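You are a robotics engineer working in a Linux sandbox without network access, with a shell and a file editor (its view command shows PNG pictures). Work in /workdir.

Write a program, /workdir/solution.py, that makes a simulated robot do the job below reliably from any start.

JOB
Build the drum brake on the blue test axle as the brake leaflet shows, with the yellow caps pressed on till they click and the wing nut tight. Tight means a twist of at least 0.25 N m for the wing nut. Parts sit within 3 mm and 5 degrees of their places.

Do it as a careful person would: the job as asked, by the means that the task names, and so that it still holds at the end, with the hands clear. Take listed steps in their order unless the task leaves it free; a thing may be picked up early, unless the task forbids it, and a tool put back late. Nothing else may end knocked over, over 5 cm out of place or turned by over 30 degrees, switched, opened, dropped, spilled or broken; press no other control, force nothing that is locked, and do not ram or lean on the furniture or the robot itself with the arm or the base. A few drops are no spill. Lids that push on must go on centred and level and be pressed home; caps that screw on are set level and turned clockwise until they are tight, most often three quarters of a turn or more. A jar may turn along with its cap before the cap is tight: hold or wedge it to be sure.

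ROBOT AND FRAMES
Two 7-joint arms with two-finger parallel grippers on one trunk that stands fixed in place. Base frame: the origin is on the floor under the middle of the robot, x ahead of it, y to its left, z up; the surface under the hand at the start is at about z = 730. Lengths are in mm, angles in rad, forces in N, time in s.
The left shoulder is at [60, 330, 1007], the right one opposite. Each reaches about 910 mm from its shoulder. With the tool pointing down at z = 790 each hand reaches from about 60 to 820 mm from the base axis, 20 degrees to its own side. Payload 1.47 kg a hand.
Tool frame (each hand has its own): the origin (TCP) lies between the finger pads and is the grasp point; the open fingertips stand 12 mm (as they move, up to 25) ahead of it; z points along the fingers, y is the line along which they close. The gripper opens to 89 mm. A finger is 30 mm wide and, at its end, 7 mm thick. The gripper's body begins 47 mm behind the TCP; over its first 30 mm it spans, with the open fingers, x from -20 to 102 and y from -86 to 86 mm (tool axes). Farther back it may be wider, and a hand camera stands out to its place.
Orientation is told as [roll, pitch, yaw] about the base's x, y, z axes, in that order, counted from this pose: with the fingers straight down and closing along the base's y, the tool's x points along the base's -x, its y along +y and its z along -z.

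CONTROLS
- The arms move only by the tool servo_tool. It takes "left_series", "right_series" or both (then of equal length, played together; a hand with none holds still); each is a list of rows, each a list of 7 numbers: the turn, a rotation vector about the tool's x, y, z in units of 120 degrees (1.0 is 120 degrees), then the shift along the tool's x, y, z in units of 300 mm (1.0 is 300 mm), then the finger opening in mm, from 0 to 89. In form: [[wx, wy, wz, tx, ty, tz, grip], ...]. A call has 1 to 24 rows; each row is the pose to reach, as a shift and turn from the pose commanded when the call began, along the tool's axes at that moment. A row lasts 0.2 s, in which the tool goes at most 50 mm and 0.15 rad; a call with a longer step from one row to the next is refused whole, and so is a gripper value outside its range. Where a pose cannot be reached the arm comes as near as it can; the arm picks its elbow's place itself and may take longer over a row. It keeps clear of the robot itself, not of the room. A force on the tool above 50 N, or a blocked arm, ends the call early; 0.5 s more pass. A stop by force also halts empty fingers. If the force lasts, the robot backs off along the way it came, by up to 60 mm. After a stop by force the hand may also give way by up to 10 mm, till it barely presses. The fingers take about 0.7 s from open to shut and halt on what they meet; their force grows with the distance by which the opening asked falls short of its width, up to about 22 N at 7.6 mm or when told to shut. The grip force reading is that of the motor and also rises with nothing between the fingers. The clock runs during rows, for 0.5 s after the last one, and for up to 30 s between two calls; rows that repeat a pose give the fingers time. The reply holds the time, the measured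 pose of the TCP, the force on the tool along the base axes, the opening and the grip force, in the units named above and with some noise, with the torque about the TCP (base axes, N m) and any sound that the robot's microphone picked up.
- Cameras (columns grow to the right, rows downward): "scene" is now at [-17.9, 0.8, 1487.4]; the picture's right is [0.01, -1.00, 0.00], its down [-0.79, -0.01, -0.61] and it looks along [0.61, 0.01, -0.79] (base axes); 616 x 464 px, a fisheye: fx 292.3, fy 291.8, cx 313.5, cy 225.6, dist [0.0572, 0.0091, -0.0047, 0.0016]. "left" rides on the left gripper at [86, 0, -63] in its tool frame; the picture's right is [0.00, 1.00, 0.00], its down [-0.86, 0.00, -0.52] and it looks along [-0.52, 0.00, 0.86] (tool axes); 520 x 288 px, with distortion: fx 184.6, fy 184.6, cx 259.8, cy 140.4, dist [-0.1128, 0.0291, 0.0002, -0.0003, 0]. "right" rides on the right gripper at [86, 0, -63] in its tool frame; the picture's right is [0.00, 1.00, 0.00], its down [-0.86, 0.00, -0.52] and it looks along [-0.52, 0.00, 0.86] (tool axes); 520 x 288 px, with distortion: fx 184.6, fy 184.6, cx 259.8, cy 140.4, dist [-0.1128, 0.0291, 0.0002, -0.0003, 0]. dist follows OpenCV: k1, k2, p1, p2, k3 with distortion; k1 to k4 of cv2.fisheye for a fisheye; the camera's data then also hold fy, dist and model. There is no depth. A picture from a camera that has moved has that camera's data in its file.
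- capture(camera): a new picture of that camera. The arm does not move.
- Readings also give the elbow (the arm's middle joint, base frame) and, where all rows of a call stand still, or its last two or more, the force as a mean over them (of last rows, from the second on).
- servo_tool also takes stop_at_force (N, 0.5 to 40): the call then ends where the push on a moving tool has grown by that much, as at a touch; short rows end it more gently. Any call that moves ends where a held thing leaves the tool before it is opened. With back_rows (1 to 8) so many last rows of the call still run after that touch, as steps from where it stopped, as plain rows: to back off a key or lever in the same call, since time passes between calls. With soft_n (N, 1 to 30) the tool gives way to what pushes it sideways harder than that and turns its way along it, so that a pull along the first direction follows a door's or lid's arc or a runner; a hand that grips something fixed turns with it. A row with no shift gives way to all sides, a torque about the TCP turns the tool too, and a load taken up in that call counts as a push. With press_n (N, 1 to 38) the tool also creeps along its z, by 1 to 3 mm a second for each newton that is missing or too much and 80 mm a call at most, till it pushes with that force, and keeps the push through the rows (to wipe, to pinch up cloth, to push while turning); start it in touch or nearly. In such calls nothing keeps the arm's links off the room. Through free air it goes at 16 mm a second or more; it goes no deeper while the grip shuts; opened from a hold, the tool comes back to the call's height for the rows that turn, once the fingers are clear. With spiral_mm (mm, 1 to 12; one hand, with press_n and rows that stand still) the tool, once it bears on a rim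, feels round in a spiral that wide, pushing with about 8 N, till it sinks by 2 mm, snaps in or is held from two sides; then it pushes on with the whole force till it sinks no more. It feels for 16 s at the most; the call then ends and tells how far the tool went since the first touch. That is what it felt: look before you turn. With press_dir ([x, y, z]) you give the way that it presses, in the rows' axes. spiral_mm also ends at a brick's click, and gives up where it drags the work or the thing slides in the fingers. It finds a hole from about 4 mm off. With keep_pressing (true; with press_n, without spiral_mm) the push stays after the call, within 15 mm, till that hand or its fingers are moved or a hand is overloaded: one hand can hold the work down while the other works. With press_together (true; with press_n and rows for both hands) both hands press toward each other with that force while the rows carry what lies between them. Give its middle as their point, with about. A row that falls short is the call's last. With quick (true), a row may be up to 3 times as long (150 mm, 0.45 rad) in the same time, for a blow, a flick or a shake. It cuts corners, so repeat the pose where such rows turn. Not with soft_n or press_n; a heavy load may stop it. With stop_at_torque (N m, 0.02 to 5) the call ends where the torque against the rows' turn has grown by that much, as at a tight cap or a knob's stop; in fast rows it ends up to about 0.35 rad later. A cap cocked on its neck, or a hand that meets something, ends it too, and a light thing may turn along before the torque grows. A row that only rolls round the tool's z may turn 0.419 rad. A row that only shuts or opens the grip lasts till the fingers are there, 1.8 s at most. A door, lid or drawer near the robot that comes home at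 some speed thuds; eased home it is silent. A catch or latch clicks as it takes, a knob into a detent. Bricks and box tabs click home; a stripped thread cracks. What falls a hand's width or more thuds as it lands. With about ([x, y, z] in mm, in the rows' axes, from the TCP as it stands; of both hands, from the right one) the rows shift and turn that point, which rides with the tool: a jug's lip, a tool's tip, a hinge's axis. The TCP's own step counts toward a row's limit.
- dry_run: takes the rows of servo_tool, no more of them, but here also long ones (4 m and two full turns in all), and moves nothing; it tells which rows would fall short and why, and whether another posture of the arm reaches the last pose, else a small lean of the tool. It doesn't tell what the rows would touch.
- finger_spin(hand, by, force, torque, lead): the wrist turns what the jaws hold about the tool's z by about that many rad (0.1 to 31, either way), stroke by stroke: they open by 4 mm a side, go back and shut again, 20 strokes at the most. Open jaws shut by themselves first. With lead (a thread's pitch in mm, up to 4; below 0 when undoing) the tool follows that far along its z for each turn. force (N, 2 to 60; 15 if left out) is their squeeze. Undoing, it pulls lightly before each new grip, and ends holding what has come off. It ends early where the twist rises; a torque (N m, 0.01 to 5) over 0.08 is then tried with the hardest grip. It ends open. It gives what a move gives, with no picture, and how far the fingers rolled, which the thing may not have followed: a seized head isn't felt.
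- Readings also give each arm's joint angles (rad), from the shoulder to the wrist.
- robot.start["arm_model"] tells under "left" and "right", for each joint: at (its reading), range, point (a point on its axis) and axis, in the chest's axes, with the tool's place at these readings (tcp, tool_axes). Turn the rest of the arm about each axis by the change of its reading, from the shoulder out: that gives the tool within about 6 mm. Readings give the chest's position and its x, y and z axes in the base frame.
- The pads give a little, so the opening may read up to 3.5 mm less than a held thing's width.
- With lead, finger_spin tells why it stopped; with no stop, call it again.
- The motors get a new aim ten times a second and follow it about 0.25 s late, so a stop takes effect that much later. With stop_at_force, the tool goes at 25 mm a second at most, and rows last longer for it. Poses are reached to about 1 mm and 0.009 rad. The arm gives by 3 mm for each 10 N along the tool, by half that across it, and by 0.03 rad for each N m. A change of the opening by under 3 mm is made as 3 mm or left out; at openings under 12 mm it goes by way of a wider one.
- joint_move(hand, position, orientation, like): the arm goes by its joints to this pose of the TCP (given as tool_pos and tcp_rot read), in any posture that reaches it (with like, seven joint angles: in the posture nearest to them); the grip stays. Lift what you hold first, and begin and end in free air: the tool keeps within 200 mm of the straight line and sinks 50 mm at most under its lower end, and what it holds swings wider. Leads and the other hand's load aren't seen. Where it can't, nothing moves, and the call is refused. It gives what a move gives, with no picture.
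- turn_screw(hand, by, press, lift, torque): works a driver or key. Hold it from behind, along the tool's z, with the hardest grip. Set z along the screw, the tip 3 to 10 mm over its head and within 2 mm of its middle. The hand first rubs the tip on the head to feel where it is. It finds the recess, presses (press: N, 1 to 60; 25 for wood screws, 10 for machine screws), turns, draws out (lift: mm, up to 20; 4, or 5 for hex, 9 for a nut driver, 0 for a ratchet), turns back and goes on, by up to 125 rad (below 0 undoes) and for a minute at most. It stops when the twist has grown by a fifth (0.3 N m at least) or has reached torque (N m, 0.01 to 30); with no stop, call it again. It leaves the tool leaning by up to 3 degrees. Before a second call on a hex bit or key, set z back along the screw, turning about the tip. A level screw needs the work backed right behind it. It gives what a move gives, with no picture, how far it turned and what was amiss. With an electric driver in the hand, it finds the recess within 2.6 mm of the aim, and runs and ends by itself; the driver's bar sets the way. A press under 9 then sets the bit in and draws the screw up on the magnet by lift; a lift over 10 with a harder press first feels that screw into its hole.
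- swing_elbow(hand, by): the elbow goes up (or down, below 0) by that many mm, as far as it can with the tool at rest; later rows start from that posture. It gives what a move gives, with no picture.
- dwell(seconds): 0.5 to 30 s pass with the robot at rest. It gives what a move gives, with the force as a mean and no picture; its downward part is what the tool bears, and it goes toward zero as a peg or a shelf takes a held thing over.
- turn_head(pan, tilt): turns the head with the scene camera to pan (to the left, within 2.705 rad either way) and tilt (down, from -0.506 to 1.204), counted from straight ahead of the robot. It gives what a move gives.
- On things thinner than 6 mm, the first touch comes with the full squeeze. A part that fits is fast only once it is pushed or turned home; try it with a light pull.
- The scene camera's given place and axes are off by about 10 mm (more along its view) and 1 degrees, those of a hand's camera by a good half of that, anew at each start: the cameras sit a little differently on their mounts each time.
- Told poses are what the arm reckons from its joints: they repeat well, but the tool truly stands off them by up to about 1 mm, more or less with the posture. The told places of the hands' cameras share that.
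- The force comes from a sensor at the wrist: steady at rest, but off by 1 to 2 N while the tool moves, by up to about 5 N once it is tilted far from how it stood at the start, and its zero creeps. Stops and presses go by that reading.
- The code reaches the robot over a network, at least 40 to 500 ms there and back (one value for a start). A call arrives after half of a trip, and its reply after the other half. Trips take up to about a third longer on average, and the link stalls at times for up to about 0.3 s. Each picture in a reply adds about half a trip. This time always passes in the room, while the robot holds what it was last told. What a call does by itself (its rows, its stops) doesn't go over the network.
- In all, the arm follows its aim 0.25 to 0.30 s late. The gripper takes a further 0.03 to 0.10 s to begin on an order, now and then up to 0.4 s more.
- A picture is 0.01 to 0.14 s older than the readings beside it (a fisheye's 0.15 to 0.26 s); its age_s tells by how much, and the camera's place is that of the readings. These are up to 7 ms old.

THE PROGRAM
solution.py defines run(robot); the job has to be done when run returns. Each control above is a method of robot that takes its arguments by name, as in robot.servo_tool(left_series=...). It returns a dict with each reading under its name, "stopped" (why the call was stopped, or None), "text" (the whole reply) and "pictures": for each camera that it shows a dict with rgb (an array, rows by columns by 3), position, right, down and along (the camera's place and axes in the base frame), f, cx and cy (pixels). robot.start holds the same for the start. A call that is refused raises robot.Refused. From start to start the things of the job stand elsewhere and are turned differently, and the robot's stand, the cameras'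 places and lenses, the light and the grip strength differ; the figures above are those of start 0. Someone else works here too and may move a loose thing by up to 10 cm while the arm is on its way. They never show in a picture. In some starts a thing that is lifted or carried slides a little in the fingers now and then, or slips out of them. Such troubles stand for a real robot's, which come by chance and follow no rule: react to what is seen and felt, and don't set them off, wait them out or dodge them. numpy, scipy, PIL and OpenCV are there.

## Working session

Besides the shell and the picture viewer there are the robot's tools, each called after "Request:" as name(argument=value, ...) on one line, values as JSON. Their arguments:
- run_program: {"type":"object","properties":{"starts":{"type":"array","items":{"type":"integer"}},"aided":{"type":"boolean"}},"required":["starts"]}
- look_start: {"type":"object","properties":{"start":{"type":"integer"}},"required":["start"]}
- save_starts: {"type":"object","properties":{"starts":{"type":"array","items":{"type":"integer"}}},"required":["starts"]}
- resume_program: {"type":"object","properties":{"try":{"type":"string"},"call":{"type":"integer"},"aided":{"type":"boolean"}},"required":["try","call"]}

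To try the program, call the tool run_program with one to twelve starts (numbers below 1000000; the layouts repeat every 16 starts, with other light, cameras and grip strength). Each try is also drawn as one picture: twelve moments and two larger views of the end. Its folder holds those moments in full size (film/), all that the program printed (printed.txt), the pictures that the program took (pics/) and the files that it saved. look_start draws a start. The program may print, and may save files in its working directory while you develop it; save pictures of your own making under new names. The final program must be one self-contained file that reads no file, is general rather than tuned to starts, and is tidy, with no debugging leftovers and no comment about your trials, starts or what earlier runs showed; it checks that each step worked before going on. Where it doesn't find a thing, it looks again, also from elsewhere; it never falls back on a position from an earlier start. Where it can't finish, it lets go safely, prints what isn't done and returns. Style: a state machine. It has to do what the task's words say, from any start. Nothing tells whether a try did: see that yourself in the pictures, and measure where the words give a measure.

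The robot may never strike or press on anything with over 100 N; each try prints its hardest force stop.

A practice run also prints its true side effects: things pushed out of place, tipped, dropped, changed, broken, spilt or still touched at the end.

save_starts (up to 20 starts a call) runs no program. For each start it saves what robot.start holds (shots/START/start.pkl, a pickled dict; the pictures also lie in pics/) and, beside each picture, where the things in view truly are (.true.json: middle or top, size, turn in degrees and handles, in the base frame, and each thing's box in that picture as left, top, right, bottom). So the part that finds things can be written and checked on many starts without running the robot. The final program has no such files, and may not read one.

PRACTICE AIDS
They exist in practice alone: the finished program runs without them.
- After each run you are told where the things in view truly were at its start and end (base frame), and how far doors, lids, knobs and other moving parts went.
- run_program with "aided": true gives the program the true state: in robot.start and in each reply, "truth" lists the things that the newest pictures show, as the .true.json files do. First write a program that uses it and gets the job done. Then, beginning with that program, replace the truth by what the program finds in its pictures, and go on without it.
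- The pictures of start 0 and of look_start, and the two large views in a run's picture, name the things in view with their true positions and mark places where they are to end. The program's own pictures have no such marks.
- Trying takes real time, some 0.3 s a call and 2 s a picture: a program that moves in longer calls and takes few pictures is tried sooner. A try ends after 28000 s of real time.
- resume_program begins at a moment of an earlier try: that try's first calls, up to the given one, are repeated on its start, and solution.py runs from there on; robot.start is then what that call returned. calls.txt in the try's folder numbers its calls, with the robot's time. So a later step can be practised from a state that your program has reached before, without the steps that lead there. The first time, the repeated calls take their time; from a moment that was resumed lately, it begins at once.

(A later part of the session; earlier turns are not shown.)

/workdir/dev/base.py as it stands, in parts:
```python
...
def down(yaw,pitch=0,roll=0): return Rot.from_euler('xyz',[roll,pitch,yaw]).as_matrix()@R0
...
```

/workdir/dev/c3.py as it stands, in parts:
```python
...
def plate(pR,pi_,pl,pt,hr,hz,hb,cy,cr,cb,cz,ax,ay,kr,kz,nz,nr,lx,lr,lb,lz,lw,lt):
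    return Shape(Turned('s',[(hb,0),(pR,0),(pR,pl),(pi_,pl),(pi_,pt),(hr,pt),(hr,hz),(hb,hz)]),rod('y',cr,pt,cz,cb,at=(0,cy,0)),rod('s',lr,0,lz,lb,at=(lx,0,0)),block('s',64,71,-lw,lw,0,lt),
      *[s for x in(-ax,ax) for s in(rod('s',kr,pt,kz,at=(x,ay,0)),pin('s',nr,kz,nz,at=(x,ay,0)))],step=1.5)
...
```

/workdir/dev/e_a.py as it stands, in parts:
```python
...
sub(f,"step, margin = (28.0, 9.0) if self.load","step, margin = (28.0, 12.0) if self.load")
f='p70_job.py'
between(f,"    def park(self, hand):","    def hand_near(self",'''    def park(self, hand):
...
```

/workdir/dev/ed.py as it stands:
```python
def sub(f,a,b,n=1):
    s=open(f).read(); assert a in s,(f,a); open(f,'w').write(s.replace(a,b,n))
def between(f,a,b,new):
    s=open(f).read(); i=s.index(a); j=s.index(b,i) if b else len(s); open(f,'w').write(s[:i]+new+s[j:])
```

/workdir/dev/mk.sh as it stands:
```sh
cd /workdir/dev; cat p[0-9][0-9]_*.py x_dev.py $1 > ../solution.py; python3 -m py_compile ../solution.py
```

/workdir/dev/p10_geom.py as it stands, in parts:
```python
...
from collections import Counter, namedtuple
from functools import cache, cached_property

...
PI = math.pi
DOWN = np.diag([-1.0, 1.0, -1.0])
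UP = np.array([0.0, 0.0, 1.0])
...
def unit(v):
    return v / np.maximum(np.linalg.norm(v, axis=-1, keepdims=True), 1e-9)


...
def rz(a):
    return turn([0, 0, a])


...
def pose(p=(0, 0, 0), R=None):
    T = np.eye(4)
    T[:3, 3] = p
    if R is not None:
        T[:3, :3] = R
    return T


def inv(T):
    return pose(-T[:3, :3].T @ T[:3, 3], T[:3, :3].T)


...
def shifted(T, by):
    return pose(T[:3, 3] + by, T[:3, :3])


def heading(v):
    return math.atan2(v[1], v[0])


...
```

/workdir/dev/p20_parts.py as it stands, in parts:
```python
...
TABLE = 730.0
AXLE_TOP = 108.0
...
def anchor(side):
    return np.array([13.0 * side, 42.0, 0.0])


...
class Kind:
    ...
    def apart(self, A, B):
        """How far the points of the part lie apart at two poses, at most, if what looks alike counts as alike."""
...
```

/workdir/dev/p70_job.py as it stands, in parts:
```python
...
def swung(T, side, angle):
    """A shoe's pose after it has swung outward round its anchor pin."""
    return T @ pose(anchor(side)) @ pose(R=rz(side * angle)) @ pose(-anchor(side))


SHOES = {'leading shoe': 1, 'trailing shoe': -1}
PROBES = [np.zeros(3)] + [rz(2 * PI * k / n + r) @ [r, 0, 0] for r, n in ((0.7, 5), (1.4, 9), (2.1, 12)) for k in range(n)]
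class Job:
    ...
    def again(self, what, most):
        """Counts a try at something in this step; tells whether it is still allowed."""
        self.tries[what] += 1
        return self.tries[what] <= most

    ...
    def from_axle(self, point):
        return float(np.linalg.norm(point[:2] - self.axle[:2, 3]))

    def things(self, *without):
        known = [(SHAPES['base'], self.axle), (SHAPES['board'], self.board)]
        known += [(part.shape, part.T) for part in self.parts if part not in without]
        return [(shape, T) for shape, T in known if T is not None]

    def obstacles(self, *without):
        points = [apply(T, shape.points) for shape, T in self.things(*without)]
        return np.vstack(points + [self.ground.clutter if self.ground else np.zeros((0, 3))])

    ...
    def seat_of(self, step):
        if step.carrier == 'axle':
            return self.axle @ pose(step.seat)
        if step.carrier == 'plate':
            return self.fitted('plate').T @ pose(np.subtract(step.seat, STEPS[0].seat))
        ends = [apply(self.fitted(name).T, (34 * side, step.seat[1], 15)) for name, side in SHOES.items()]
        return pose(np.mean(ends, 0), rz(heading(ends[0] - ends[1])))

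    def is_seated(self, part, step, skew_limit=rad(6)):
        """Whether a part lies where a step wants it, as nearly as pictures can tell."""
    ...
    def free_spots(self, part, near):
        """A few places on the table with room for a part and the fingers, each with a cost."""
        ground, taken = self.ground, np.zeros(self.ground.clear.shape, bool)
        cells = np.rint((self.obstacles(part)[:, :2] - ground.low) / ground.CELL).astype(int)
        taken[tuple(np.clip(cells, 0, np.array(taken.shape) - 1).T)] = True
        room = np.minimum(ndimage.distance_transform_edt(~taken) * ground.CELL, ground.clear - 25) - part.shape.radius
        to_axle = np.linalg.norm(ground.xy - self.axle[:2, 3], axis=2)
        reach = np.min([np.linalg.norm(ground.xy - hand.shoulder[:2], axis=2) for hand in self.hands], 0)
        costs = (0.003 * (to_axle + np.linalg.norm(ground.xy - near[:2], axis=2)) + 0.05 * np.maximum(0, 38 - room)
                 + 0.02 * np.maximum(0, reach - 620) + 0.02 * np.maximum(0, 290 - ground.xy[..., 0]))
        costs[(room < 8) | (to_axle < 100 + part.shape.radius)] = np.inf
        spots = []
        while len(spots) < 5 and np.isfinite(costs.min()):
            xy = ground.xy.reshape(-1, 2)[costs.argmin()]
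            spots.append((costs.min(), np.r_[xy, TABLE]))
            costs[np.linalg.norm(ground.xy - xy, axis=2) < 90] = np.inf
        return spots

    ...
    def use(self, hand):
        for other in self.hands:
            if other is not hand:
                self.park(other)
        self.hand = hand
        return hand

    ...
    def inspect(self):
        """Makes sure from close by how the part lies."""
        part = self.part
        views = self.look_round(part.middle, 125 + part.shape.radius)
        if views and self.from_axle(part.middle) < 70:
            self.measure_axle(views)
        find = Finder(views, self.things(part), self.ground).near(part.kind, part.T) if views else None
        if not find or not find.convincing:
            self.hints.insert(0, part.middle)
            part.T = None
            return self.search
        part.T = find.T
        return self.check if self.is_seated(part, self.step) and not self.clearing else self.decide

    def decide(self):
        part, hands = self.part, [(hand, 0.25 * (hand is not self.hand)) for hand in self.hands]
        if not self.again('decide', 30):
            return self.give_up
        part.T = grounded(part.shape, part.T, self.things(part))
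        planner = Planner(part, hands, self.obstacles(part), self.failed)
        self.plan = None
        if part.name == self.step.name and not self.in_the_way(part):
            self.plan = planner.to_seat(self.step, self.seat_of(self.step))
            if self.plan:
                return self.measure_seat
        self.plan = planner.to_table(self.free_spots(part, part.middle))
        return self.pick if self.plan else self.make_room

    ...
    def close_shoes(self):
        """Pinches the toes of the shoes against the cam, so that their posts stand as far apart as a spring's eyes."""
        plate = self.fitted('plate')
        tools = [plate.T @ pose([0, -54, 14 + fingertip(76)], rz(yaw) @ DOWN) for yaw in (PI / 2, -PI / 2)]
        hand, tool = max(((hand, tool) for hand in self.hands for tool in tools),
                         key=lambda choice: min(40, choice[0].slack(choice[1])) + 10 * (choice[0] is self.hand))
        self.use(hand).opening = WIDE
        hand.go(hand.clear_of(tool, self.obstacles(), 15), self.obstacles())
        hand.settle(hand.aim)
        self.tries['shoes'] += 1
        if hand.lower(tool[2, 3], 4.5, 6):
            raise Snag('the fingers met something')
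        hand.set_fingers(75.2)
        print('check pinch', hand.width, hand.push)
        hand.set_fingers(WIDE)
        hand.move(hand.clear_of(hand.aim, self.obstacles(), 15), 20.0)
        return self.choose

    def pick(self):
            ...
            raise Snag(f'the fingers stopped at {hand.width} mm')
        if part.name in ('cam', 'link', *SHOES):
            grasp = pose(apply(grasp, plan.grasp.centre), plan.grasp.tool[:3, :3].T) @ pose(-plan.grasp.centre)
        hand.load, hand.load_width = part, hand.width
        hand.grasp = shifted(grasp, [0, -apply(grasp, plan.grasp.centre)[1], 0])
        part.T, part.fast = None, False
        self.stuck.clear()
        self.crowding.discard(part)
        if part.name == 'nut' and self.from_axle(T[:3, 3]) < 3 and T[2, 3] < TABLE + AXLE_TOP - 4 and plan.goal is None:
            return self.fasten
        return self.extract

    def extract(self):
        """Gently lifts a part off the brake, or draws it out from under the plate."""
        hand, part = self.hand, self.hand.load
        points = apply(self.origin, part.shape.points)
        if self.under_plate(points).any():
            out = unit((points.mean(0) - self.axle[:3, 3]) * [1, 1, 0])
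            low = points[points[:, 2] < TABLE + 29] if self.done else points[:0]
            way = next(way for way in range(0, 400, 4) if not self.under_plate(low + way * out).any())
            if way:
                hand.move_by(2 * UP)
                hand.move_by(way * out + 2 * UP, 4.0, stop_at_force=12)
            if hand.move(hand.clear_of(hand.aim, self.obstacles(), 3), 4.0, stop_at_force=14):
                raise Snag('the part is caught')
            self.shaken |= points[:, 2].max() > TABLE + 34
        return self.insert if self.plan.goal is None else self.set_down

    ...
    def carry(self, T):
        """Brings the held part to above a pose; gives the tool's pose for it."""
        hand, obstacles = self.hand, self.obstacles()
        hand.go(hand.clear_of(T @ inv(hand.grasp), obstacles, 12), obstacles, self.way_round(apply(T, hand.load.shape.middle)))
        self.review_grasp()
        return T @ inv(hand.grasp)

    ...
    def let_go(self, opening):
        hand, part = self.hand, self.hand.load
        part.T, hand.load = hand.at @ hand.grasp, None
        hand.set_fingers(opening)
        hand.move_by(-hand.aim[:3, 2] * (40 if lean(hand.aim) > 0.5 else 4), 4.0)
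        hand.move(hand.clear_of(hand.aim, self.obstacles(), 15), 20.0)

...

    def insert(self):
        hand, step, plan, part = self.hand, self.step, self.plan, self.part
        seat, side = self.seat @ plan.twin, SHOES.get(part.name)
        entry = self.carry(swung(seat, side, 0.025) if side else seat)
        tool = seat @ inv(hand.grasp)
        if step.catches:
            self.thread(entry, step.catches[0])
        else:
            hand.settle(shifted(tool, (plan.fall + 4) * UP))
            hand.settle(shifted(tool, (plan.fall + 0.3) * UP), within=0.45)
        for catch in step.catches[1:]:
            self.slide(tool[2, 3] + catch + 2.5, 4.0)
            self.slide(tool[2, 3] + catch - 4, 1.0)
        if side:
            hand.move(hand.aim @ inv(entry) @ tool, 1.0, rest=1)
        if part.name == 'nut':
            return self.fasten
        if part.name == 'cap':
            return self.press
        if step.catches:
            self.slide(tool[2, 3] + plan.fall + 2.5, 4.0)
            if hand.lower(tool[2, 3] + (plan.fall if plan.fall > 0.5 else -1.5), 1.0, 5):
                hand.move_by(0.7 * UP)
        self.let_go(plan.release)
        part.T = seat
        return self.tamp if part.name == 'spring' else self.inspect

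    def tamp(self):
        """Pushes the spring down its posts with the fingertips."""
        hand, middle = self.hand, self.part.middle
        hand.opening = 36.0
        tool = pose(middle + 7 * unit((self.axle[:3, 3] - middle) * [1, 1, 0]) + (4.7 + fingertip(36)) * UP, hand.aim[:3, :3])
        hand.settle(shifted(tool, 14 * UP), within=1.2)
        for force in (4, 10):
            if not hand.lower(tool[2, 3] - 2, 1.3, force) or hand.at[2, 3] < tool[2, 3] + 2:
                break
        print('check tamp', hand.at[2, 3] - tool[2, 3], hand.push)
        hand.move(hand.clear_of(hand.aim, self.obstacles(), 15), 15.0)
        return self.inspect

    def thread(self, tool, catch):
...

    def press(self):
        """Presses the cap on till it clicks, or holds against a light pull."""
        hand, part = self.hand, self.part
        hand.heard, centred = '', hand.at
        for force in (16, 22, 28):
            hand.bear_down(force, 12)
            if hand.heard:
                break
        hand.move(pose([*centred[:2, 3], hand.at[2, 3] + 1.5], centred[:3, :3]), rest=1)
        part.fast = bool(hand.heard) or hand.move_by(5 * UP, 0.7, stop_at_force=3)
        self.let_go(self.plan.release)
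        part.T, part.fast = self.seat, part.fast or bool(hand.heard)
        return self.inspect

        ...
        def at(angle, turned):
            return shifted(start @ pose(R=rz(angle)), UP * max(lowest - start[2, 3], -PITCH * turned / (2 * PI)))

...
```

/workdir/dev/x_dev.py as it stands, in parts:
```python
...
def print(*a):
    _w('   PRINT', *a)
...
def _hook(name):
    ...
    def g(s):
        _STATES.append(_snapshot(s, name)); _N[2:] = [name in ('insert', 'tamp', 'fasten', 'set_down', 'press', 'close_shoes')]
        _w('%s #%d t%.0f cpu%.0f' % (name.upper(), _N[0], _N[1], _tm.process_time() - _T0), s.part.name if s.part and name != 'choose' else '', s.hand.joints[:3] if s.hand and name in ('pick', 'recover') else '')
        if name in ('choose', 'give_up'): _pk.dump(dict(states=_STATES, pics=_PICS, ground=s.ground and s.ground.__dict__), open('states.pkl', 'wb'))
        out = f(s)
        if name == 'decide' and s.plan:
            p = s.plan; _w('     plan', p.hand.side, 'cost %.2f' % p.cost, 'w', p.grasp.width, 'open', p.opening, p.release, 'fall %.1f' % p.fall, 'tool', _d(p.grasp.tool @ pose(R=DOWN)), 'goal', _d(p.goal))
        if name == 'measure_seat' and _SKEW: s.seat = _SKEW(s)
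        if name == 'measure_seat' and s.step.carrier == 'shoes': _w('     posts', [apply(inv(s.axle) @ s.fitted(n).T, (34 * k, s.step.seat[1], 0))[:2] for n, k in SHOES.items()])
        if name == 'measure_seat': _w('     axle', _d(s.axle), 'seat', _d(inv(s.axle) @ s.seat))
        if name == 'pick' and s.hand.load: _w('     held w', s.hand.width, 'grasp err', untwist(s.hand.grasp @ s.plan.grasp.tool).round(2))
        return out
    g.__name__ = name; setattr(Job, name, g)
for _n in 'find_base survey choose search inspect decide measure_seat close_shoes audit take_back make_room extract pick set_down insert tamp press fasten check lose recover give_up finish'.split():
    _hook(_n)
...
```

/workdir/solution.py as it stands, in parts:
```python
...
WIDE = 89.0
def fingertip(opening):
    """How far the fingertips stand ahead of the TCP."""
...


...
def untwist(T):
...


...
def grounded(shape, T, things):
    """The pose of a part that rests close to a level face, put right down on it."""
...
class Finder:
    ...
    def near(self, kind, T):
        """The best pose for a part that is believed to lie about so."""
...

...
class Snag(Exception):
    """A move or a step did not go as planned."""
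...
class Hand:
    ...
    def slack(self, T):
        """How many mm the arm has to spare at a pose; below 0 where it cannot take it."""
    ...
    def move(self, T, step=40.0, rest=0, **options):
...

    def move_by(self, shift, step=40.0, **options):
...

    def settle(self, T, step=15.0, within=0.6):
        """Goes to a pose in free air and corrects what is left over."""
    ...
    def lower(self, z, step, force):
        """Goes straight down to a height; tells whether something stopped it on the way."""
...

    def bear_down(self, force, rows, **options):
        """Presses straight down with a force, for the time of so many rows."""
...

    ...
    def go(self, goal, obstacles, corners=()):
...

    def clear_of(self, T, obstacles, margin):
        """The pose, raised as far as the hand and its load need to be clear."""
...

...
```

```bash
cd /workdir/dev && cat > e_b.py <<'EOF'
from ed import *
sub('p10_geom.py',"from functools import","from contextlib import suppress\nfrom functools import")
f='p70_job.py'
between(f,"    def insert(self):","    def press(self):",'''    def insert(self):
        """Takes the held part to its seat; a shoe goes on swung out a little, clear of the cam."""
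        hand, step, plan, part = self.hand, self.step, self.plan, self.part
        seat, side = self.seat @ plan.twin, SHOES.get(part.name)
        entry = swung(seat, side, 0.025) if side else seat
        self.carry(entry)
        if not step.catches:
            return self.drop_on
        self.approach(entry, step.catches[0])
        self.thread(entry @ inv(hand.grasp), step.catches[0])
        if part.name == 'nut':
            return self.fasten
        if part.name == 'cap':
            return self.press
        tool = seat @ inv(hand.grasp)
        for catch in step.catches[1:]:
            if not (self.slide(tool[2, 3] + catch + 2.5, 4.0) and self.slide(tool[2, 3] + catch - 4, 1.0)):
                raise Snag('the part sticks')
        if side:
            hand.move(hand.aim @ inv(entry @ inv(hand.grasp)) @ tool, 1.0, rest=1)
        if not self.slide(tool[2, 3] + plan.fall + 2.5, 4.0) and hand.at[2, 3] > tool[2, 3] + min(12, step.catches[-1] - 4):
            raise Snag('the part sticks')
        if hand.lower(tool[2, 3] + (plan.fall if plan.fall > 0.5 else -1.5), 1.0, 5):
            hand.move_by(0.7 * UP)
        self.let_go(plan.release)
        part.T = seat
        return self.inspect

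    def drop_on(self):
        """Lets the spring go right over its posts, and pushes it down with the fingertips."""
        hand, seat = self.hand, self.seat @ self.plan.twin
        tool = seat @ inv(hand.grasp)
        hand.settle(shifted(tool, (self.plan.fall + 4) * UP))
        hand.settle(shifted(tool, (self.plan.fall + 0.3) * UP), within=0.45)
        self.let_go(self.plan.release)
        self.part.T = seat
        inward = unit((self.axle[:3, 3] - seat[:3, 3]) * [1, 1, 0])
        self.tamp(pose(seat[:3, 3] + 7 * inward + 4.7 * UP, hand.aim[:3, :3]), 36.0)
        return self.inspect

    def seat_shoe(self):
        """Pushes a shoe that is cocked on its anchor pin down by the boss."""
        seat = self.seat_of(self.step)
        boss = seat @ pose(anchor(SHOES[self.part.name]) + 21.7 * UP)
        self.tamp(self.handiest([boss @ pose(R=rz(yaw) @ DOWN) for yaw in (0, PI)]), 13.0)
        self.part.T = seat
        return self.inspect

    def handiest(self, tools):
        """Of some poses of the tool, the one that an arm takes most easily; that arm is put to use."""
        hand, tool = max(((hand, tool) for hand in self.hands for tool in tools),
                         key=lambda choice: min(40, choice[0].slack(choice[1])) + 10 * (choice[0] is self.hand))
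        self.use(hand)
        return tool

    def tamp(self, tips, opening):
        """Pushes down with the fingertips as far as a pose."""
        hand, tool = self.hand, shifted(tips, fingertip(opening) * UP)
        hand.opening = opening
        if np.linalg.norm(hand.aim[:2, 3] - tool[:2, 3]) > 15 or not np.allclose(hand.aim[:3, :3], tool[:3, :3], atol=0.05):
            hand.go(hand.clear_of(tool, self.obstacles(), 15), self.obstacles())
        hand.settle(shifted(tool, 14 * UP), within=1.0)
        for force in (4, 10):
            if not hand.lower(tool[2, 3] - 2, 1.3, force) or hand.at[2, 3] < tool[2, 3] + 2:
                break
        print('check tamp', hand.at[2, 3] - tool[2, 3], hand.push)
        hand.move(hand.clear_of(hand.aim, self.obstacles(), 15), 15.0)

    def approach(self, entry, catch):
        """Lowers the held part to just above its pin; an early touch tells how far it has slid down in the fingers."""
        hand = self.hand
        tool = entry @ inv(hand.grasp)
        top = tool[2, 3] + catch
        hand.settle(pose([*tool[:2, 3], hand.aim[2, 3]], tool[:3, :3]), within=1.0)
        if hand.lower(top + 12, 4.5, 6):
            raise Snag('the part met something')
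        if hand.lower(top + 2.5, 1.4, 3.5):
            hand.grasp = inv(hand.at) @ shifted(hand.at @ hand.grasp, UP * (top - hand.at[2, 3]))
            hand.move_by(3 * UP)

    def thread(self, tool, catch):
        """Gets the held part onto its pin, feeling round for it if it lands on top."""
        hand, top = self.hand, tool[2, 3] + catch
        for offset in PROBES if self.part.name in SHOES else PROBES[:3]:
            hand.settle(shifted(tool, offset + (catch + 2.5) * UP))
            if hand.lower(top - 4.5, 0.9, 3.5) and hand.at[2, 3] > top - 2 and self.part.name not in SHOES:
                hand.bear_down(8, 3, spiral_mm=4)
            if hand.at[2, 3] < top - 2:
                return
            hand.move_by(3 * UP)
        raise Snag('the part does not go on')

    def slide(self, z, step):
        """Lowers the part along its pin, giving way to what pushes it sideways; tells whether it got down."""
        hand = self.hand
        for _ in range(4):
            if not hand.lower(z, step, 7) or hand.at[2, 3] < z + 0.7:
                return True
            hand.move_by(2 * UP + np.clip(0.2 * hand.push * [1, 1, 0], -0.8, 0.8))
        return False

    def turn_in_place(self):
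        """Turns a part that is on its pin to face the right way."""
        hand, seat = self.hand, self.seat @ self.plan.twin
        spin = heading((seat[:3, :3] @ self.origin[:3, :3].T)[:, 0])
        pivot = pose(self.origin[:3, 3])
        hand.move(pivot @ pose(UP, rz(spin)) @ inv(pivot) @ hand.aim, 2.0, rest=2)
        self.let_go(self.plan.release)
        self.part.T = seat
        return self.inspect

''')
between(f,"""        if part.name == 'nut' and self.from_axle(T[:3, 3]) < 3""","    def extract(self):",'''        if plan.goal is None and np.linalg.norm(T[:2, 3] - self.seat[:2, 3]) < 3:
            if part.name == 'nut' and T[2, 3] < TABLE + AXLE_TOP - 4:
                return self.fasten
            offset = untwist(inv(self.seat @ plan.twin) @ T)
            if part.name in ('cam', 'drum') and (np.abs(offset) < [3, 3, 2.5, 0.06, 0.06, 0.7]).all():
                return self.turn_in_place
        return self.extract

''')
between(f,"""        tools = [plate.T @ pose([0, -54, 14 + fingertip(76)]""","""        hand.go(hand.clear_of(tool, self.obstacles(), 15), self.obstacles())
        hand.settle(hand.aim)
        self.tries['shoes']""",'''        tool = self.handiest([plate.T @ pose([0, -54, 14 + fingertip(76)], rz(yaw) @ DOWN) for yaw in (PI / 2, -PI / 2)])
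        hand = self.hand
        hand.opening = WIDE
''')
sub(f,"""        return self.check if self.is_seated(part, self.step) and not self.clearing else self.decide
""","""        if self.clearing or part.name != self.step.name:
            return self.decide
        if self.is_seated(part, self.step):
            return self.check
        cocked = part.name in SHOES and part.kind.apart(part.T, self.seat_of(self.step)) < 14
        return self.seat_shoe if cocked and self.again('cocked', 1) else self.decide
""")
sub(f,"""        part.T = grounded(part.shape, part.T, self.things(part))
        planner""","""        if self.tries['decide'] % 4 == 0:
            for hand in self.hands:
                hand.refused.clear()
        part.T = grounded(part.shape, part.T, self.things(part))
        planner""")
sub(f,"""        costs = (0.003 * (to_axle + np.linalg.norm(ground.xy - near[:2], axis=2)) + 0.05 * np.maximum(0, 38 - room)
""","""        away = np.linalg.norm(ground.xy - near[:2], axis=2)
        costs = (0.003 * (to_axle + away) + 0.3 * self.tries['decide'] * (away < 50) + 0.05 * np.maximum(0, 38 - room)
""")
sub('x_dev.py',"name in ('insert', 'tamp', 'fasten',","name in ('insert', 'drop_on', 'seat_shoe', 'turn_in_place', 'fasten',")
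sub('x_dev.py',"insert tamp press","insert drop_on seat_shoe turn_in_place press")
EOF
python3 e_b.py && grep -n "def anchor" -A4 p20_parts.py && sed -n 1,60p p20_parts.py && sh mk.sh && python3 -m pyflakes ../solution.py 2>&1 | head
```

```text
14:def anchor(side):
15-    return np.array([13.0 * side, 42.0, 0.0])
16-
17-
18-def shoe_shape(side, lining):


# ---------------------------------------------------------------------------
# The things of the job.  The axle's frame has its origin at the foot of the
# axle, x toward the torque pin and y toward the anchor pins.
# ---------------------------------------------------------------------------

TABLE = 730.0
AXLE_TOP = 108.0
TORQUE_PIN = (78.0, 0.0, 0.0)
BUSH = (0.0, -42.0, 0.0)


def anchor(side):
    return np.array([13.0 * side, 42.0, 0.0])


def shoe_shape(side, lining):
    def arc(a, b):
        return (rad(a), rad(b)) if side > 0 else (rad(180 - b), rad(180 - a))

    toe = np.array([(5.2, -50), (13.9, -48.6), (11.2, -33.2), (5.2, -33.2)]) * [side, 1]
    posts = [solid for y in (-22, 22) for solid in (rod('steel', 4.9, 9.3, 13.6, at=(34 * side, y, 0)),
                                                    pin('steel', 2.3, 13.6, 22, at=(34 * side, y, 0)))]
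    return Shape(rod('steel', 9.5, 5, 21.8, 4.45, at=anchor(side)),
                 rod('steel', 48, 6, 9.3, 34, arc=arc(-74, 61)),
                 rod('steel', 50.9, 0, 21.7, 48, arc=arc(-74, 57)),
                 rod(lining, 54.9, 2, 19.7, 50.9, arc=arc(-64, 50)),
                 Slab('steel', toe[::side], 3, 18.8), *posts)


WING = [(11.2, 2), (21, 12), (24.3, 21), (22.4, 25.4), (16.6, 24.8), (9.5, 11)]

SHAPES = {
    'base': Shape(block('blue', -61.1, 91, -56.9, 56.9, 0, 8), rod('blue', 17.7, 8, 29.7),
                  rod('steel', 5.9, 29.7, AXLE_TOP), rod('blue', 7.9, 8, 29.5, at=TORQUE_PIN),
                  pin('steel', 3.9, 29.5, 46.3, at=TORQUE_PIN),
                  *[rod('steel', 5.8, 8, 11.8, at=(x, y, 0)) for x in (-50, 80) for y in (-46, 46)], step=2.5),
    'board': Shape(block('wood', -112, 112, -88, 88, 0, 10), rod('wood', 15, 10, 34, 7, at=(-73.3, 63.2, 0)),
                   *[solid for x, r in ((-38, 3.5), (-12, 3.5), (-88, 4.9))
                     for solid in (rod('wood', r + 3.2, 10, 18, at=(x, 0, 0)), rod('wood', r, 18, 23, at=(x, 0, 0)))],
                   step=2.5),
    'plate': Shape(Turned('steel', [(6.35, 0), (65.8, 0), (65.8, 7.7), (63.6, 7.7), (63.6, 5), (13.8, 5),
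                                    (13.8, 16), (6.35, 16)]),
                   rod('brass', 10.7, 0, 6.6, 6.9, at=BUSH), rod('steel', 9.3, 0, 5.5, 4.4, at=TORQUE_PIN),
                   block('steel', 65, 72, -7.7, 7.7, 0, 5.5),
                   *[solid for side in (-1, 1) for solid in (rod('steel', 7, 5, 10, at=anchor(side)),
                                                             pin('steel', 3.9, 10, 38.4, at=anchor(side)))], step=2.5),
    'cam': Shape(rod('steel', 5.7, 0, 22), rod('steel', 9.7, 22, 23.6), block('steel', -3.8, 3.8, -9.7, 9.7, 23.6, 43.8),
                 step=1.5),
    'leading shoe': shoe_shape(1, 'brown'),
    'trailing shoe': shoe_shape(-1, 'dark'),
    'spring': Shape(rod('brass', 4.7, -23.7, 23.7, R=ry(PI / 2)),
                    *[rod('brass', 5.5, -0.9, 0.9, 3.2, at=(x, 0, 0)) for x in (-34, 34)], step=1.5),
    'link': Shape(block('dark', -6, 6, -6, 6, 0, 2.7), *[rod('dark', 8.5, 0, 2.7, 4.7, at=(x, 0, 0)) for x in (-13, 13)],
                  step=1.5),
    'cap': Shape(Turned('yellow', [(4.2, 0), (7.3, 0), (7.3, 9.6), (6, 11.3), (4.6, 12), (0, 12), (0, 9), (4.2, 9)]),
                 step=1.2),
    'sleeve': Shape(rod('steel', 10.9, 0, 27.8, 6.5), step=1.5),
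    'drum': Shape(rod('red', 62.1, 0, 38.8, 56.8), rod('red', 14.9, 33.3, 51.6, 6.5),
python3.13: No module named pyflakes
```

Request:
run_program(starts=[313,315,307,314,312,308,311,306])

```text
start 313: the program ran to its end; ended at 1100 s after 802 calls; force stops 0; side effects: none; picture: runs/035_start313/film.png
truly, at the start (base frame, mm): backing plate middle [517.0, 316.0, 749.0], turned -93.0 degrees; brake cam middle [770.0, -172.0, 752.0], turned -143.0 degrees; leading shoe middle [481.0, -108.0, 741.0], turned 69.0 degrees; trailing shoe middle [484.0, 192.0, 741.0], turned -94.0 degrees; return spring middle [589.0, -168.0, 745.0], turned -101.0 degrees; return spring middle [579.0, 83.0, 743.0], turned -97.0 degrees; link plate middle [648.0, -97.0, 749.0], turned -89.0 degrees; axle sleeve middle [716.0, 114.0, 744.0], turned -23.0 degrees; brake drum middle [697.0, 369.0, 756.0], turned -97.0 degrees; axle washer middle [646.0, -34.0, 749.0], turned -89.0 degrees; pin cap middle [697.0, 39.0, 736.0], turned -116.0 degrees; wing nut middle [465.0, -20.0, 742.0], turned 47.0 degrees; brake parts board middle [648.0, -122.0, 747.0], turned -89.0 degrees
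truly, at the end (base frame, mm): backing plate middle [611.0, 89.0, 779.0], turned -90.0 degrees; brake cam middle [569.0, 100.0, 767.0], turned -90.0 degrees; leading shoe middle [612.0, 71.0, 776.0], turned -90.0 degrees; trailing shoe middle [612.0, 129.0, 776.0], turned -89.0 degrees; return spring middle [589.0, 100.0, 780.0], turned -90.0 degrees; link plate middle [648.0, -97.0, 749.0], turned -89.0 degrees; axle sleeve middle [716.0, 114.0, 744.0], turned -23.0 degrees; brake drum middle [697.0, 369.0, 756.0], turned -97.0 degrees; axle washer middle [646.0, -34.0, 749.0], turned -89.0 degrees; pin cap middle [753.0, 54.0, 736.0], turned 108.0 degrees; pin cap middle [697.0, 39.0, 736.0], turned -116.0 degrees; wing nut middle [465.0, -20.0, 742.0], turned 47.0 degrees; red tape gun middle [593.0, 542.0, 759.0], turned 5.0 degrees
truly, parts that move: brown carton right bottom flap turns from 90 (shut) to 0 (open) degrees: -0 at the start, -0 to -0 on the way, -0 at the end; brown carton back bottom flap turns from 90 (shut) to 0 (open) degrees: 0 at the start, 0 to 0 on the way, 0 at the end; brown carton right wall turns from 90 (shut) to 0 (open) degrees: 2 at the start, 2 to 2 on the way, 2 at the end; brown carton back wall turns from 90 (shut) to 0 (open) degrees: 178 at the start, 178 to 178 on the way, 178 at the end; brown carton right top flap turns from 90 (shut) to 0 (open) degrees: -0 at the start, -0 to -0 on the way, -0 at the end; light switch rocker turns from -7 (shut) to 7 (open) degrees: 7 at the start, 7 to 7 on the way, 7 at the end; brown carton back top flap turns from 90 (shut) to 0 (open) degrees: 0 at the start, 0 to 0 on the way, 0 at the end
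not done: spring, link, cap, cap, sleeve, drum, washer, nut
left 8 rss 701 cpu 226 real 1231 13:44

start 315: the program ran to its end; ended at 1531 s after 1081 calls; force stops 0; side effects: none; picture: runs/035_start315/film.png
truly, at the start (base frame, mm): backing plate middle [407.0, 333.0, 749.0], turned -111.0 degrees; brake cam middle [650.0, 175.0, 752.0], turned -176.0 degrees; leading shoe middle [318.0, -231.0, 741.0], turned 170.0 degrees; trailing shoe middle [398.0, 148.0, 741.0], turned -30.0 degrees; return spring middle [557.0, 108.0, 743.0], turned -141.0 degrees; return spring middle [374.0, 26.0, 735.0], turned 44.0 degrees; link plate middle [516.0, -128.0, 749.0], turned -94.0 degrees; axle sleeve middle [441.0, -8.0, 744.0], turned 94.0 degrees; brake drum middle [620.0, 281.0, 756.0], turned 3.0 degrees; axle washer middle [521.0, -66.0, 749.0], turned -94.0 degrees; pin cap middle [590.0, -241.0, 746.0], turned -157.0 degrees; pin cap middle [383.0, -255.0, 736.0], turned 142.0 degrees; wing nut middle [343.0, -110.0, 742.0], turned 157.0 degrees; brake parts board middle [514.0, -153.0, 747.0], turned -94.0 degrees; red tape gun middle [494.0, 542.0, 759.0], turned 5.0 degrees
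truly, at the end (base frame, mm): backing plate middle [510.0, 89.0, 779.0], turned -91.0 degrees; brake cam middle [469.0, 100.0, 767.0], turned 89.0 degrees; leading shoe middle [511.0, 71.0, 776.0], turned -91.0 degrees; trailing shoe middle [512.0, 129.0, 776.0], turned -90.0 degrees; return spring middle [489.0, 100.0, 780.0], turned -91.0 degrees; return spring middle [532.0, 99.0, 780.0], turned 89.0 degrees; link plate middle [552.0, 99.0, 788.0], turned -91.0 degrees; brake drum middle [510.0, 100.0, 796.0], turned -17.0 degrees; axle washer middle [510.0, 100.0, 823.0], turned -77.0 degrees; pin cap middle [552.0, 86.0, 796.0], turned -129.0 degrees; pin cap middle [553.0, 112.0, 796.0], turned 172.0 degrees; wing nut middle [510.0, 100.0, 837.0], turned -71.0 degrees; red tape gun middle [494.0, 542.0, 759.0], turned 5.0 degrees; brown carton back bottom flap middle [381.0, 770.0, 741.0], turned to 0.0 degrees (shut 90.0, open 0.0)
truly, parts that move: brown carton right bottom flap turns from 90 (shut) to 0 (open) degrees: -0 at the start, -0 to -0 on the way, -0 at the end; brown carton back bottom flap turns from 90 (shut) to 0 (open) degrees: 0 at the start, 0 to 0 on the way, 0 at the end; brown carton back wall turns from 90 (shut) to 0 (open) degrees: 178 at the start, 178 to 178 on the way, 178 at the end; brown carton right wall turns from 90 (shut) to 0 (open) degrees: 2 at the start, 2 to 2 on the way, 2 at the end; brown carton right top flap turns from 90 (shut) to 0 (open) degrees: -0 at the start, -0 to -0 on the way, -0 at the end; light switch rocker turns from -7 (shut) to 7 (open) degrees: 7 at the start, 7 to 7 on the way, 7 at the end; brown carton back top flap turns from 90 (shut) to 0 (open) degrees: 0 at the start, 0 to 0 on the way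, 0 at the end
wing nut tightened to 0.61 N m
left 0 rss 633 cpu 147 real 1312 13:45

start 307: the program ran to its end; ended at 1865 s after 1227 calls; force stops 0; side effects: none; picture: runs/035_start307/film.png
truly, at the start (base frame, mm): backing plate middle [273.0, 309.0, 749.0], turned -47.0 degrees; brake cam middle [243.0, -181.0, 752.0], turned -53.0 degrees; leading shoe middle [262.0, -251.0, 741.0], turned 80.0 degrees; trailing shoe middle [235.0, 97.0, 741.0], turned 3.0 degrees; return spring middle [558.0, 120.0, 735.0], turned -89.0 degrees; return spring middle [466.0, 87.0, 743.0], turned 155.0 degrees; link plate middle [445.0, -110.0, 749.0], turned -88.0 degrees; axle sleeve middle [527.0, 267.0, 744.0], turned 130.0 degrees; brake drum middle [472.0, 375.0, 756.0], turned -101.0 degrees; axle washer middle [443.0, -47.0, 749.0], turned -88.0 degrees; pin cap middle [528.0, 79.0, 736.0], turned 89.0 degrees; pin cap middle [388.0, 56.0, 744.0], turned 17.0 degrees; wing nut middle [614.0, -141.0, 742.0], turned 127.0 degrees; brake parts board middle [446.0, -135.0, 747.0], turned -88.0 degrees; brake leaflet middle [721.0, 154.0, 863.0], turned -95.0 degrees; red tape gun middle [393.0, 542.0, 759.0], turned 5.0 degrees
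truly, at the end (base frame, mm): backing plate middle [410.0, 89.0, 779.0], turned -90.0 degrees; brake cam middle [369.0, 100.0, 767.0], turned -89.0 degrees; leading shoe middle [411.0, 71.0, 776.0], turned -90.0 degrees; trailing shoe middle [411.0, 129.0, 776.0], turned -89.0 degrees; return spring middle [431.0, 100.0, 780.0], turned -90.0 degrees; return spring middle [389.0, 100.0, 780.0], turned 90.0 degrees; link plate middle [452.0, 100.0, 788.0], turned -90.0 degrees; brake drum middle [409.0, 100.0, 796.0], turned -162.0 degrees; axle washer middle [410.0, 100.0, 823.0], turned -73.0 degrees; pin cap middle [452.0, 114.0, 796.0], turned 91.0 degrees; pin cap middle [452.0, 88.0, 796.0], turned 35.0 degrees; wing nut middle [410.0, 100.0, 837.0], turned -68.0 degrees; red tape gun middle [393.0, 542.0, 759.0], turned 5.0 degrees; brake parts board middle [447.0, -134.0, 747.0], turned -88.0 degrees; brown carton back bottom flap middle [281.0, 770.0, 741.0], turned to 0.0 degrees (shut 90.0, open 0.0); brown carton back wall middle [370.0, 770.0, 741.0], turned to 178.0 degrees (shut 90.0, open 0.0)
truly, parts that move: brown carton right bottom flap turns from 90 (shut) to 0 (open) degrees: -0 at the start, -0 to -0 on the way, -0 at the end; brown carton right wall turns from 90 (shut) to 0 (open) degrees: 2 at the start, 2 to 2 on the way, 2 at the end; brown carton back bottom flap turns from 90 (shut) to 0 (open) degrees: 0 at the start, 0 to 0 on the way, 0 at the end; brown carton back wall turns from 90 (shut) to 0 (open) degrees: 178 at the start, 178 to 178 on the way, 178 at the end; brown carton right top flap turns from 90 (shut) to 0 (open) degrees: -0 at the start, -0 to -0 on the way, -0 at the end; brown carton back top flap turns from 90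 (shut) to 0 (open) degrees: 0 at the start, 0 to 0 on the way, 0 at the end
pick: the fingers stopped at 0.0 mm
wing nut tightened to 0.48 N m
left 0 rss 506 cpu 134 real 1663 13:51

start 314: the program ran to its end; ended at 1692 s after 1187 calls; force stops 0; side effects: none; picture: runs/035_start314/film.png
truly, at the start (base frame, mm): backing plate middle [465.0, 197.0, 749.0], turned 82.0 degrees; brake cam middle [586.0, 98.0, 740.0], turned -38.0 degrees; leading shoe middle [404.0, 27.0, 741.0], turned -30.0 degrees; trailing shoe middle [407.0, -252.0, 741.0], turned 178.0 degrees; return spring middle [409.0, -123.0, 735.0], turned 142.0 degrees; return spring middle [491.0, -110.0, 735.0], turned 122.0 degrees; link plate middle [610.0, -210.0, 749.0], turned -90.0 degrees; axle sleeve middle [670.0, -95.0, 741.0], turned 1.0 degrees; brake drum middle [641.0, 158.0, 756.0], turned -178.0 degrees; axle washer middle [610.0, -147.0, 749.0], turned -90.0 degrees; wing nut middle [482.0, -334.0, 742.0], turned 170.0 degrees
truly, at the end (base frame, mm): backing plate middle [560.0, -11.0, 779.0], turned -90.0 degrees; brake cam middle [518.0, 1.0, 767.0], turned 89.0 degrees; leading shoe middle [561.0, -28.0, 776.0], turned -91.0 degrees; trailing shoe middle [561.0, 30.0, 776.0], turned -91.0 degrees; return spring middle [582.0, 1.0, 780.0], turned 89.0 degrees; return spring middle [539.0, 1.0, 780.0], turned 90.0 degrees; link plate middle [602.0, 0.0, 788.0], turned -91.0 degrees; axle sleeve middle [560.0, 1.0, 790.0], turned -9.0 degrees; brake drum middle [560.0, 0.0, 796.0], turned 126.0 degrees; axle washer middle [560.0, 0.0, 823.0], turned -74.0 degrees; pin cap middle [602.0, -13.0, 796.0], turned -156.0 degrees; pin cap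 middle [602.0, 13.0, 796.0], turned -114.0 degrees; wing nut middle [560.0, 0.0, 837.0], turned -83.0 degrees; red tape gun middle [543.0, 442.0, 759.0], turned 5.0 degrees; brown carton back bottom flap middle [431.0, 670.0, 741.0], turned to 0.0 degrees (shut 90.0, open 0.0); brown carton back wall middle [520.0, 670.0, 741.0], turned to 178.0 degrees (shut 90.0, open 0.0)
truly, parts that move: brown carton right bottom flap turns from 90 (shut) to 0 (open) degrees: -0 at the start, -0 to -0 on the way, -0 at the end; brown carton back bottom flap turns from 90 (shut) to 0 (open) degrees: 0 at the start, 0 to 0 on the way, 0 at the end; brown carton right wall turns from 90 (shut) to 0 (open) degrees: 2 at the start, 2 to 2 on the way, 2 at the end; brown carton back wall turns from 90 (shut) to 0 (open) degrees: 178 at the start, 178 to 178 on the way, 178 at the end; brown carton back top flap turns from 90 (shut) to 0 (open) degrees: 0 at the start, 0 to 0 on the way, 0 at the end; brown carton right top flap turns from 90 (shut) to 0 (open) degrees: -0 at the start, -0 to -0 on the way, -0 at the end
wing nut tightened to 0.46 N m
left 0 rss 744 cpu 228 real 1463 13:48

start 312: the program ran to its end; ended at 1715 s after 1177 calls; force stops 0; side effects: none; picture: runs/035_start312/film.png
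truly, at the start (base frame, mm): backing plate middle [460.0, 139.0, 749.0], turned -145.0 degrees; brake cam middle [549.0, -266.0, 750.0], turned -7.0 degrees; leading shoe middle [440.0, -378.0, 741.0], turned 142.0 degrees; trailing shoe middle [441.0, -197.0, 741.0], turned 135.0 degrees; return spring middle [670.0, -57.0, 735.0], turned -90.0 degrees; return spring middle [682.0, -273.0, 745.0], turned -139.0 degrees; link plate middle [624.0, -266.0, 749.0], turned -87.0 degrees; axle sleeve middle [690.0, -373.0, 754.0], turned 76.0 degrees; brake drum middle [647.0, 145.0, 756.0], turned 97.0 degrees; axle washer middle [620.0, -203.0, 749.0], turned -87.0 degrees; pin cap middle [447.0, -103.0, 736.0], turned 45.0 degrees; pin cap middle [537.0, -69.0, 744.0], turned 114.0 degrees; wing nut middle [446.0, -42.0, 742.0], turned 7.0 degrees; brake parts board middle [625.0, -291.0, 747.0], turned -87.0 degrees
truly, at the end (base frame, mm): backing plate middle [560.0, -61.0, 779.0], turned -90.0 degrees; brake cam middle [518.0, -50.0, 767.0], turned -90.0 degrees; leading shoe middle [561.0, -79.0, 776.0], turned -91.0 degrees; trailing shoe middle [560.0, -20.0, 776.0], turned -90.0 degrees; return spring middle [538.0, -49.0, 780.0], turned -90.0 degrees; return spring middle [582.0, -50.0, 780.0], turned -90.0 degrees; link plate middle [601.0, -50.0, 788.0], turned -90.0 degrees; axle sleeve middle [560.0, -50.0, 790.0], turned 106.0 degrees; brake drum middle [560.0, -50.0, 796.0], turned 55.0 degrees; axle washer middle [561.0, -49.0, 823.0], turned -74.0 degrees; pin cap middle [602.0, -37.0, 796.0], turned 47.0 degrees; pin cap middle [602.0, -63.0, 796.0], turned 101.0 degrees; wing nut middle [560.0, -50.0, 837.0], turned -144.0 degrees; brown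 carton back bottom flap middle [431.0, 620.0, 741.0], turned to 0.0 degrees (shut 90.0, open 0.0); red tape gun middle [543.0, 392.0, 759.0], turned 5.0 degrees; brown carton back wall middle [520.0, 620.0, 741.0], turned to 178.0 degrees (shut 90.0, open 0.0)
truly, parts that move: brown carton right bottom flap turns from 90 (shut) to 0 (open) degrees: -0 at the start, -0 to -0 on the way, -0 at the end; brown carton back bottom flap turns from 90 (shut) to 0 (open) degrees: 0 at the start, 0 to 0 on the way, 0 at the end; brown carton right wall turns from 90 (shut) to 0 (open) degrees: 2 at the start, 2 to 2 on the way, 2 at the end; brown carton right top flap turns from 90 (shut) to 0 (open) degrees: -0 at the start, -0 to -0 on the way, -0 at the end; brown carton back wall turns from 90 (shut) to 0 (open) degrees: 178 at the start, 178 to 178 on the way, 178 at the end
wing nut tightened to 0.55 N m
left 0 rss 527 cpu 204 real 1568 13:50

start 308: the program ran to its end; ended at 1738 s after 1186 calls; force stops 0; side effects: none; picture: runs/035_start308/film.png
truly, at the start (base frame, mm): backing plate middle [447.0, 206.0, 749.0], turned 129.0 degrees; brake cam middle [725.0, -264.0, 762.0], turned 96.0 degrees; leading shoe middle [440.0, -258.0, 741.0], turned 1.0 degrees; trailing shoe middle [475.0, -110.0, 741.0], turned -117.0 degrees; return spring middle [732.0, 74.0, 735.0], turned -2.0 degrees; return spring middle [641.0, -286.0, 745.0], turned -26.0 degrees; link plate middle [660.0, -210.0, 749.0], turned -90.0 degrees; axle sleeve middle [780.0, -295.0, 744.0], turned 173.0 degrees; brake drum middle [682.0, 245.0, 756.0], turned -118.0 degrees; axle washer middle [660.0, -147.0, 749.0], turned -90.0 degrees; pin cap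 middle [535.0, -370.0, 736.0], turned -33.0 degrees; pin cap middle [519.0, -250.0, 736.0], turned 124.0 degrees; wing nut middle [866.0, -242.0, 742.0], turned -71.0 degrees; brake parts board middle [660.0, -235.0, 747.0], turned -90.0 degrees; red tape gun middle [593.0, 442.0, 759.0], turned 5.0 degrees
truly, at the end (base frame, mm): backing plate middle [610.0, -10.0, 779.0], turned -90.0 degrees; brake cam middle [568.0, 0.0, 767.0], turned 90.0 degrees; leading shoe middle [611.0, -29.0, 776.0], turned -90.0 degrees; trailing shoe middle [611.0, 30.0, 776.0], turned -90.0 degrees; return spring middle [588.0, 0.0, 780.0], turned -90.0 degrees; return spring middle [631.0, 0.0, 780.0], turned 90.0 degrees; link plate middle [651.0, 0.0, 788.0], turned -90.0 degrees; axle sleeve middle [610.0, 1.0, 790.0], turned -160.0 degrees; brake drum middle [611.0, 0.0, 796.0], turned -163.0 degrees; axle washer middle [610.0, 0.0, 823.0], turned -75.0 degrees; pin cap middle [652.0, 13.0, 796.0], turned 0.0 degrees; pin cap middle [652.0, -13.0, 796.0], turned 136.0 degrees; wing nut middle [610.0, 0.0, 837.0], turned 92.0 degrees; brown carton back bottom flap middle [481.0, 670.0, 741.0], turned to 0.0 degrees (shut 90.0, open 0.0); red tape gun middle [593.0, 442.0, 759.0], turned 5.0 degrees
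truly, parts that move: brown carton right bottom flap turns from 90 (shut) to 0 (open) degrees: -0 at the start, -0 to -0 on the way, -0 at the end; brown carton back bottom flap turns from 90 (shut) to 0 (open) degrees: 0 at the start, 0 to 0 on the way, 0 at the end; brown carton right wall turns from 90 (shut) to 0 (open) degrees: 2 at the start, 2 to 2 on the way, 2 at the end; brown carton back wall turns from 90 (shut) to 0 (open) degrees: 178 at the start, 178 to 178 on the way, 178 at the end; brown carton right top flap turns from 90 (shut) to 0 (open) degrees: -0 at the start, -0 to -0 on the way, -0 at the end; light switch rocker turns from -7 (shut) to 7 (open) degrees: 7 at the start, 7 to 7 on the way, 7 at the end; brown carton back top flap turns from 90 (shut) to 0 (open) degrees: 0 at the start, 0 to 0 on the way, 0 at the end
insert: out of reach
wing nut tightened to 0.57 N m
left 0 rss 506 cpu 133 real 1528 13:49

start 311: the program ran to its end; ended at 1576 s after 1208 calls; force stops 1, the hardest at 50 N; side effects: none; picture: runs/035_start311/film.png
truly, at the start (base frame, mm): backing plate middle [393.0, 234.0, 749.0], turned 82.0 degrees; brake cam middle [595.0, -6.0, 752.0], turned 117.0 degrees; leading shoe middle [365.0, -276.0, 741.0], turned -12.0 degrees; trailing shoe middle [372.0, 8.0, 741.0], turned -165.0 degrees; return spring middle [467.0, -24.0, 743.0], turned 169.0 degrees; return spring middle [451.0, -116.0, 735.0], turned 177.0 degrees; link plate middle [560.0, -210.0, 749.0], turned -90.0 degrees; axle sleeve middle [390.0, -362.0, 744.0], turned -117.0 degrees; brake drum middle [603.0, 227.0, 756.0], turned 64.0 degrees; axle washer middle [560.0, -147.0, 749.0], turned -90.0 degrees;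 pin cap middle [596.0, -236.0, 746.0], turned 11.0 degrees; pin cap middle [740.0, -251.0, 736.0], turned 116.0 degrees; wing nut middle [811.0, -285.0, 742.0], turned -150.0 degrees; brake parts board middle [560.0, -235.0, 747.0], turned -90.0 degrees; red tape gun middle [493.0, 442.0, 759.0], turned 5.0 degrees
truly, at the end (base frame, mm): backing plate middle [510.0, -11.0, 779.0], turned -90.0 degrees; brake cam middle [468.0, 0.0, 767.0], turned 90.0 degrees; leading shoe middle [511.0, -29.0, 776.0], turned -90.0 degrees; trailing shoe middle [510.0, 29.0, 776.0], turned -90.0 degrees; return spring middle [532.0, 0.0, 780.0], turned 91.0 degrees; return spring middle [488.0, -1.0, 780.0], turned 91.0 degrees; link plate middle [551.0, 0.0, 788.0], turned -90.0 degrees; axle sleeve middle [510.0, 0.0, 790.0], turned -73.0 degrees; brake drum middle [510.0, 0.0, 796.0], turned 54.0 degrees; axle washer middle [510.0, 0.0, 823.0], turned -75.0 degrees; pin cap middle [552.0, -13.0, 796.0], turned 40.0 degrees; pin cap middle [552.0, 13.0, 796.0], turned 146.0 degrees; wing nut middle [510.0, 0.0, 837.0], turned -66.0 degrees; red tape gun middle [493.0, 442.0, 759.0], turned 5.0 degrees; brown carton right bottom flap middle [385.0, 635.0, 734.0], turned to -0.0 degrees (shut 90.0, open 0.0); brown carton back bottom flap middle [381.0, 670.0, 741.0], turned to 0.0 degrees (shut 90.0, open 0.0)
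truly, parts that move: brown carton right bottom flap turns from 90 (shut) to 0 (open) degrees: -0 at the start, -0 to -0 on the way, -0 at the end; brown carton back bottom flap turns from 90 (shut) to 0 (open) degrees: 0 at the start, 0 to 0 on the way, 0 at the end; brown carton back wall turns from 90 (shut) to 0 (open) degrees: 178 at the start, 178 to 178 on the way, 178 at the end; brown carton back top flap turns from 90 (shut) to 0 (open) degrees: 0 at the start, 0 to 0 on the way, 0 at the end; brown carton right wall turns from 90 (shut) to 0 (open) degrees: 2 at the start, 2 to 2 on the way, 2 at the end; brown carton right top flap turns from 90 (shut) to 0 (open) degrees: -0 at the start, -0 to -0 on the way, -0 at the end
pick: stopped in row 3 (right hand): the force on the tool passed its limit at 50 N (the readings are from after the stop); the commanded pose is now the measured one
wing nut tightened to 0.48 N m
left 0 rss 526 cpu 146 real 1285 13:44

start 306: the program ran to its end; ended at 1577 s after 1077 calls; force stops 0; side effects: none; picture: runs/035_start306/film.png
truly, at the start (base frame, mm): backing plate middle [279.0, 188.0, 749.0], turned 80.0 degrees; brake cam middle [192.0, -69.0, 752.0], turned -92.0 degrees; leading shoe middle [271.0, -321.0, 741.0], turned 145.0 degrees; trailing shoe middle [266.0, 9.0, 741.0], turned -169.0 degrees; return spring middle [260.0, -167.0, 735.0], turned 159.0 degrees; return spring middle [274.0, -89.0, 735.0], turned -156.0 degrees; link plate middle [478.0, -214.0, 749.0], turned -88.0 degrees; axle sleeve middle [406.0, -234.0, 754.0], turned 132.0 degrees; brake drum middle [495.0, 194.0, 756.0], turned -23.0 degrees; axle washer middle [476.0, -151.0, 749.0], turned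 -88.0 degrees; pin cap middle [416.0, -380.0, 736.0], turned -132.0 degrees; pin cap middle [434.0, -29.0, 744.0], turned -93.0 degrees; wing nut middle [360.0, -320.0, 742.0], turned -123.0 degrees; brake parts board middle [478.0, -239.0, 747.0], turned -88.0 degrees; brake leaflet middle [719.0, -73.0, 863.0], turned -87.0 degrees; red tape gun middle [394.0, 442.0, 759.0], turned 5.0 degrees
truly, at the end (base frame, mm): backing plate middle [410.0, -11.0, 779.0], turned -90.0 degrees; brake cam middle [368.0, -1.0, 767.0], turned -90.0 degrees; leading shoe middle [410.0, -30.0, 776.0], turned -89.0 degrees; trailing shoe middle [410.0, 29.0, 776.0], turned -89.0 degrees; return spring middle [387.0, -1.0, 780.0], turned -89.0 degrees; link plate middle [451.0, 0.0, 788.0], turned -89.0 degrees; axle sleeve middle [410.0, 0.0, 790.0], turned 162.0 degrees; brake drum middle [410.0, 0.0, 796.0], turned -18.0 degrees; axle washer middle [410.0, 0.0, 823.0], turned -73.0 degrees; pin cap middle [451.0, 13.0, 796.0], turned -101.0 degrees; pin cap middle [452.0, -13.0, 796.0], turned -119.0 degrees; wing nut middle [410.0, 0.0, 837.0], turned 108.0 degrees; red tape gun middle [394.0, 442.0, 759.0], turned 5.0 degrees; brown carton back bottom flap middle [281.0, 670.0, 741.0], turned to 0.0 degrees (shut 90.0, open 0.0); brown carton back wall middle [370.0, 670.0, 741.0], turned to 178.0 degrees (shut 90.0, open 0.0); brake parts board middle [478.0, -239.0, 747.0], turned -88.0 degrees
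truly, parts that move: brown carton right bottom flap turns from 90 (shut) to 0 (open) degrees: -0 at the start, -0 to -0 on the way, -0 at the end; brown carton right wall turns from 90 (shut) to 0 (open) degrees: 2 at the start, 2 to 2 on the way, 2 at the end; brown carton back bottom flap turns from 90 (shut) to 0 (open) degrees: 0 at the start, 0 to 0 on the way, 0 at the end; brown carton back wall turns from 90 (shut) to 0 (open) degrees: 178 at the start, 178 to 178 on the way, 178 at the end; brown carton right top flap turns from 90 (shut) to 0 (open) degrees: -0 at the start, -0 to -0 on the way, -0 at the end
wing nut tightened to 0.62 N m
left 0 rss 505 cpu 129 real 1235 13:43
```

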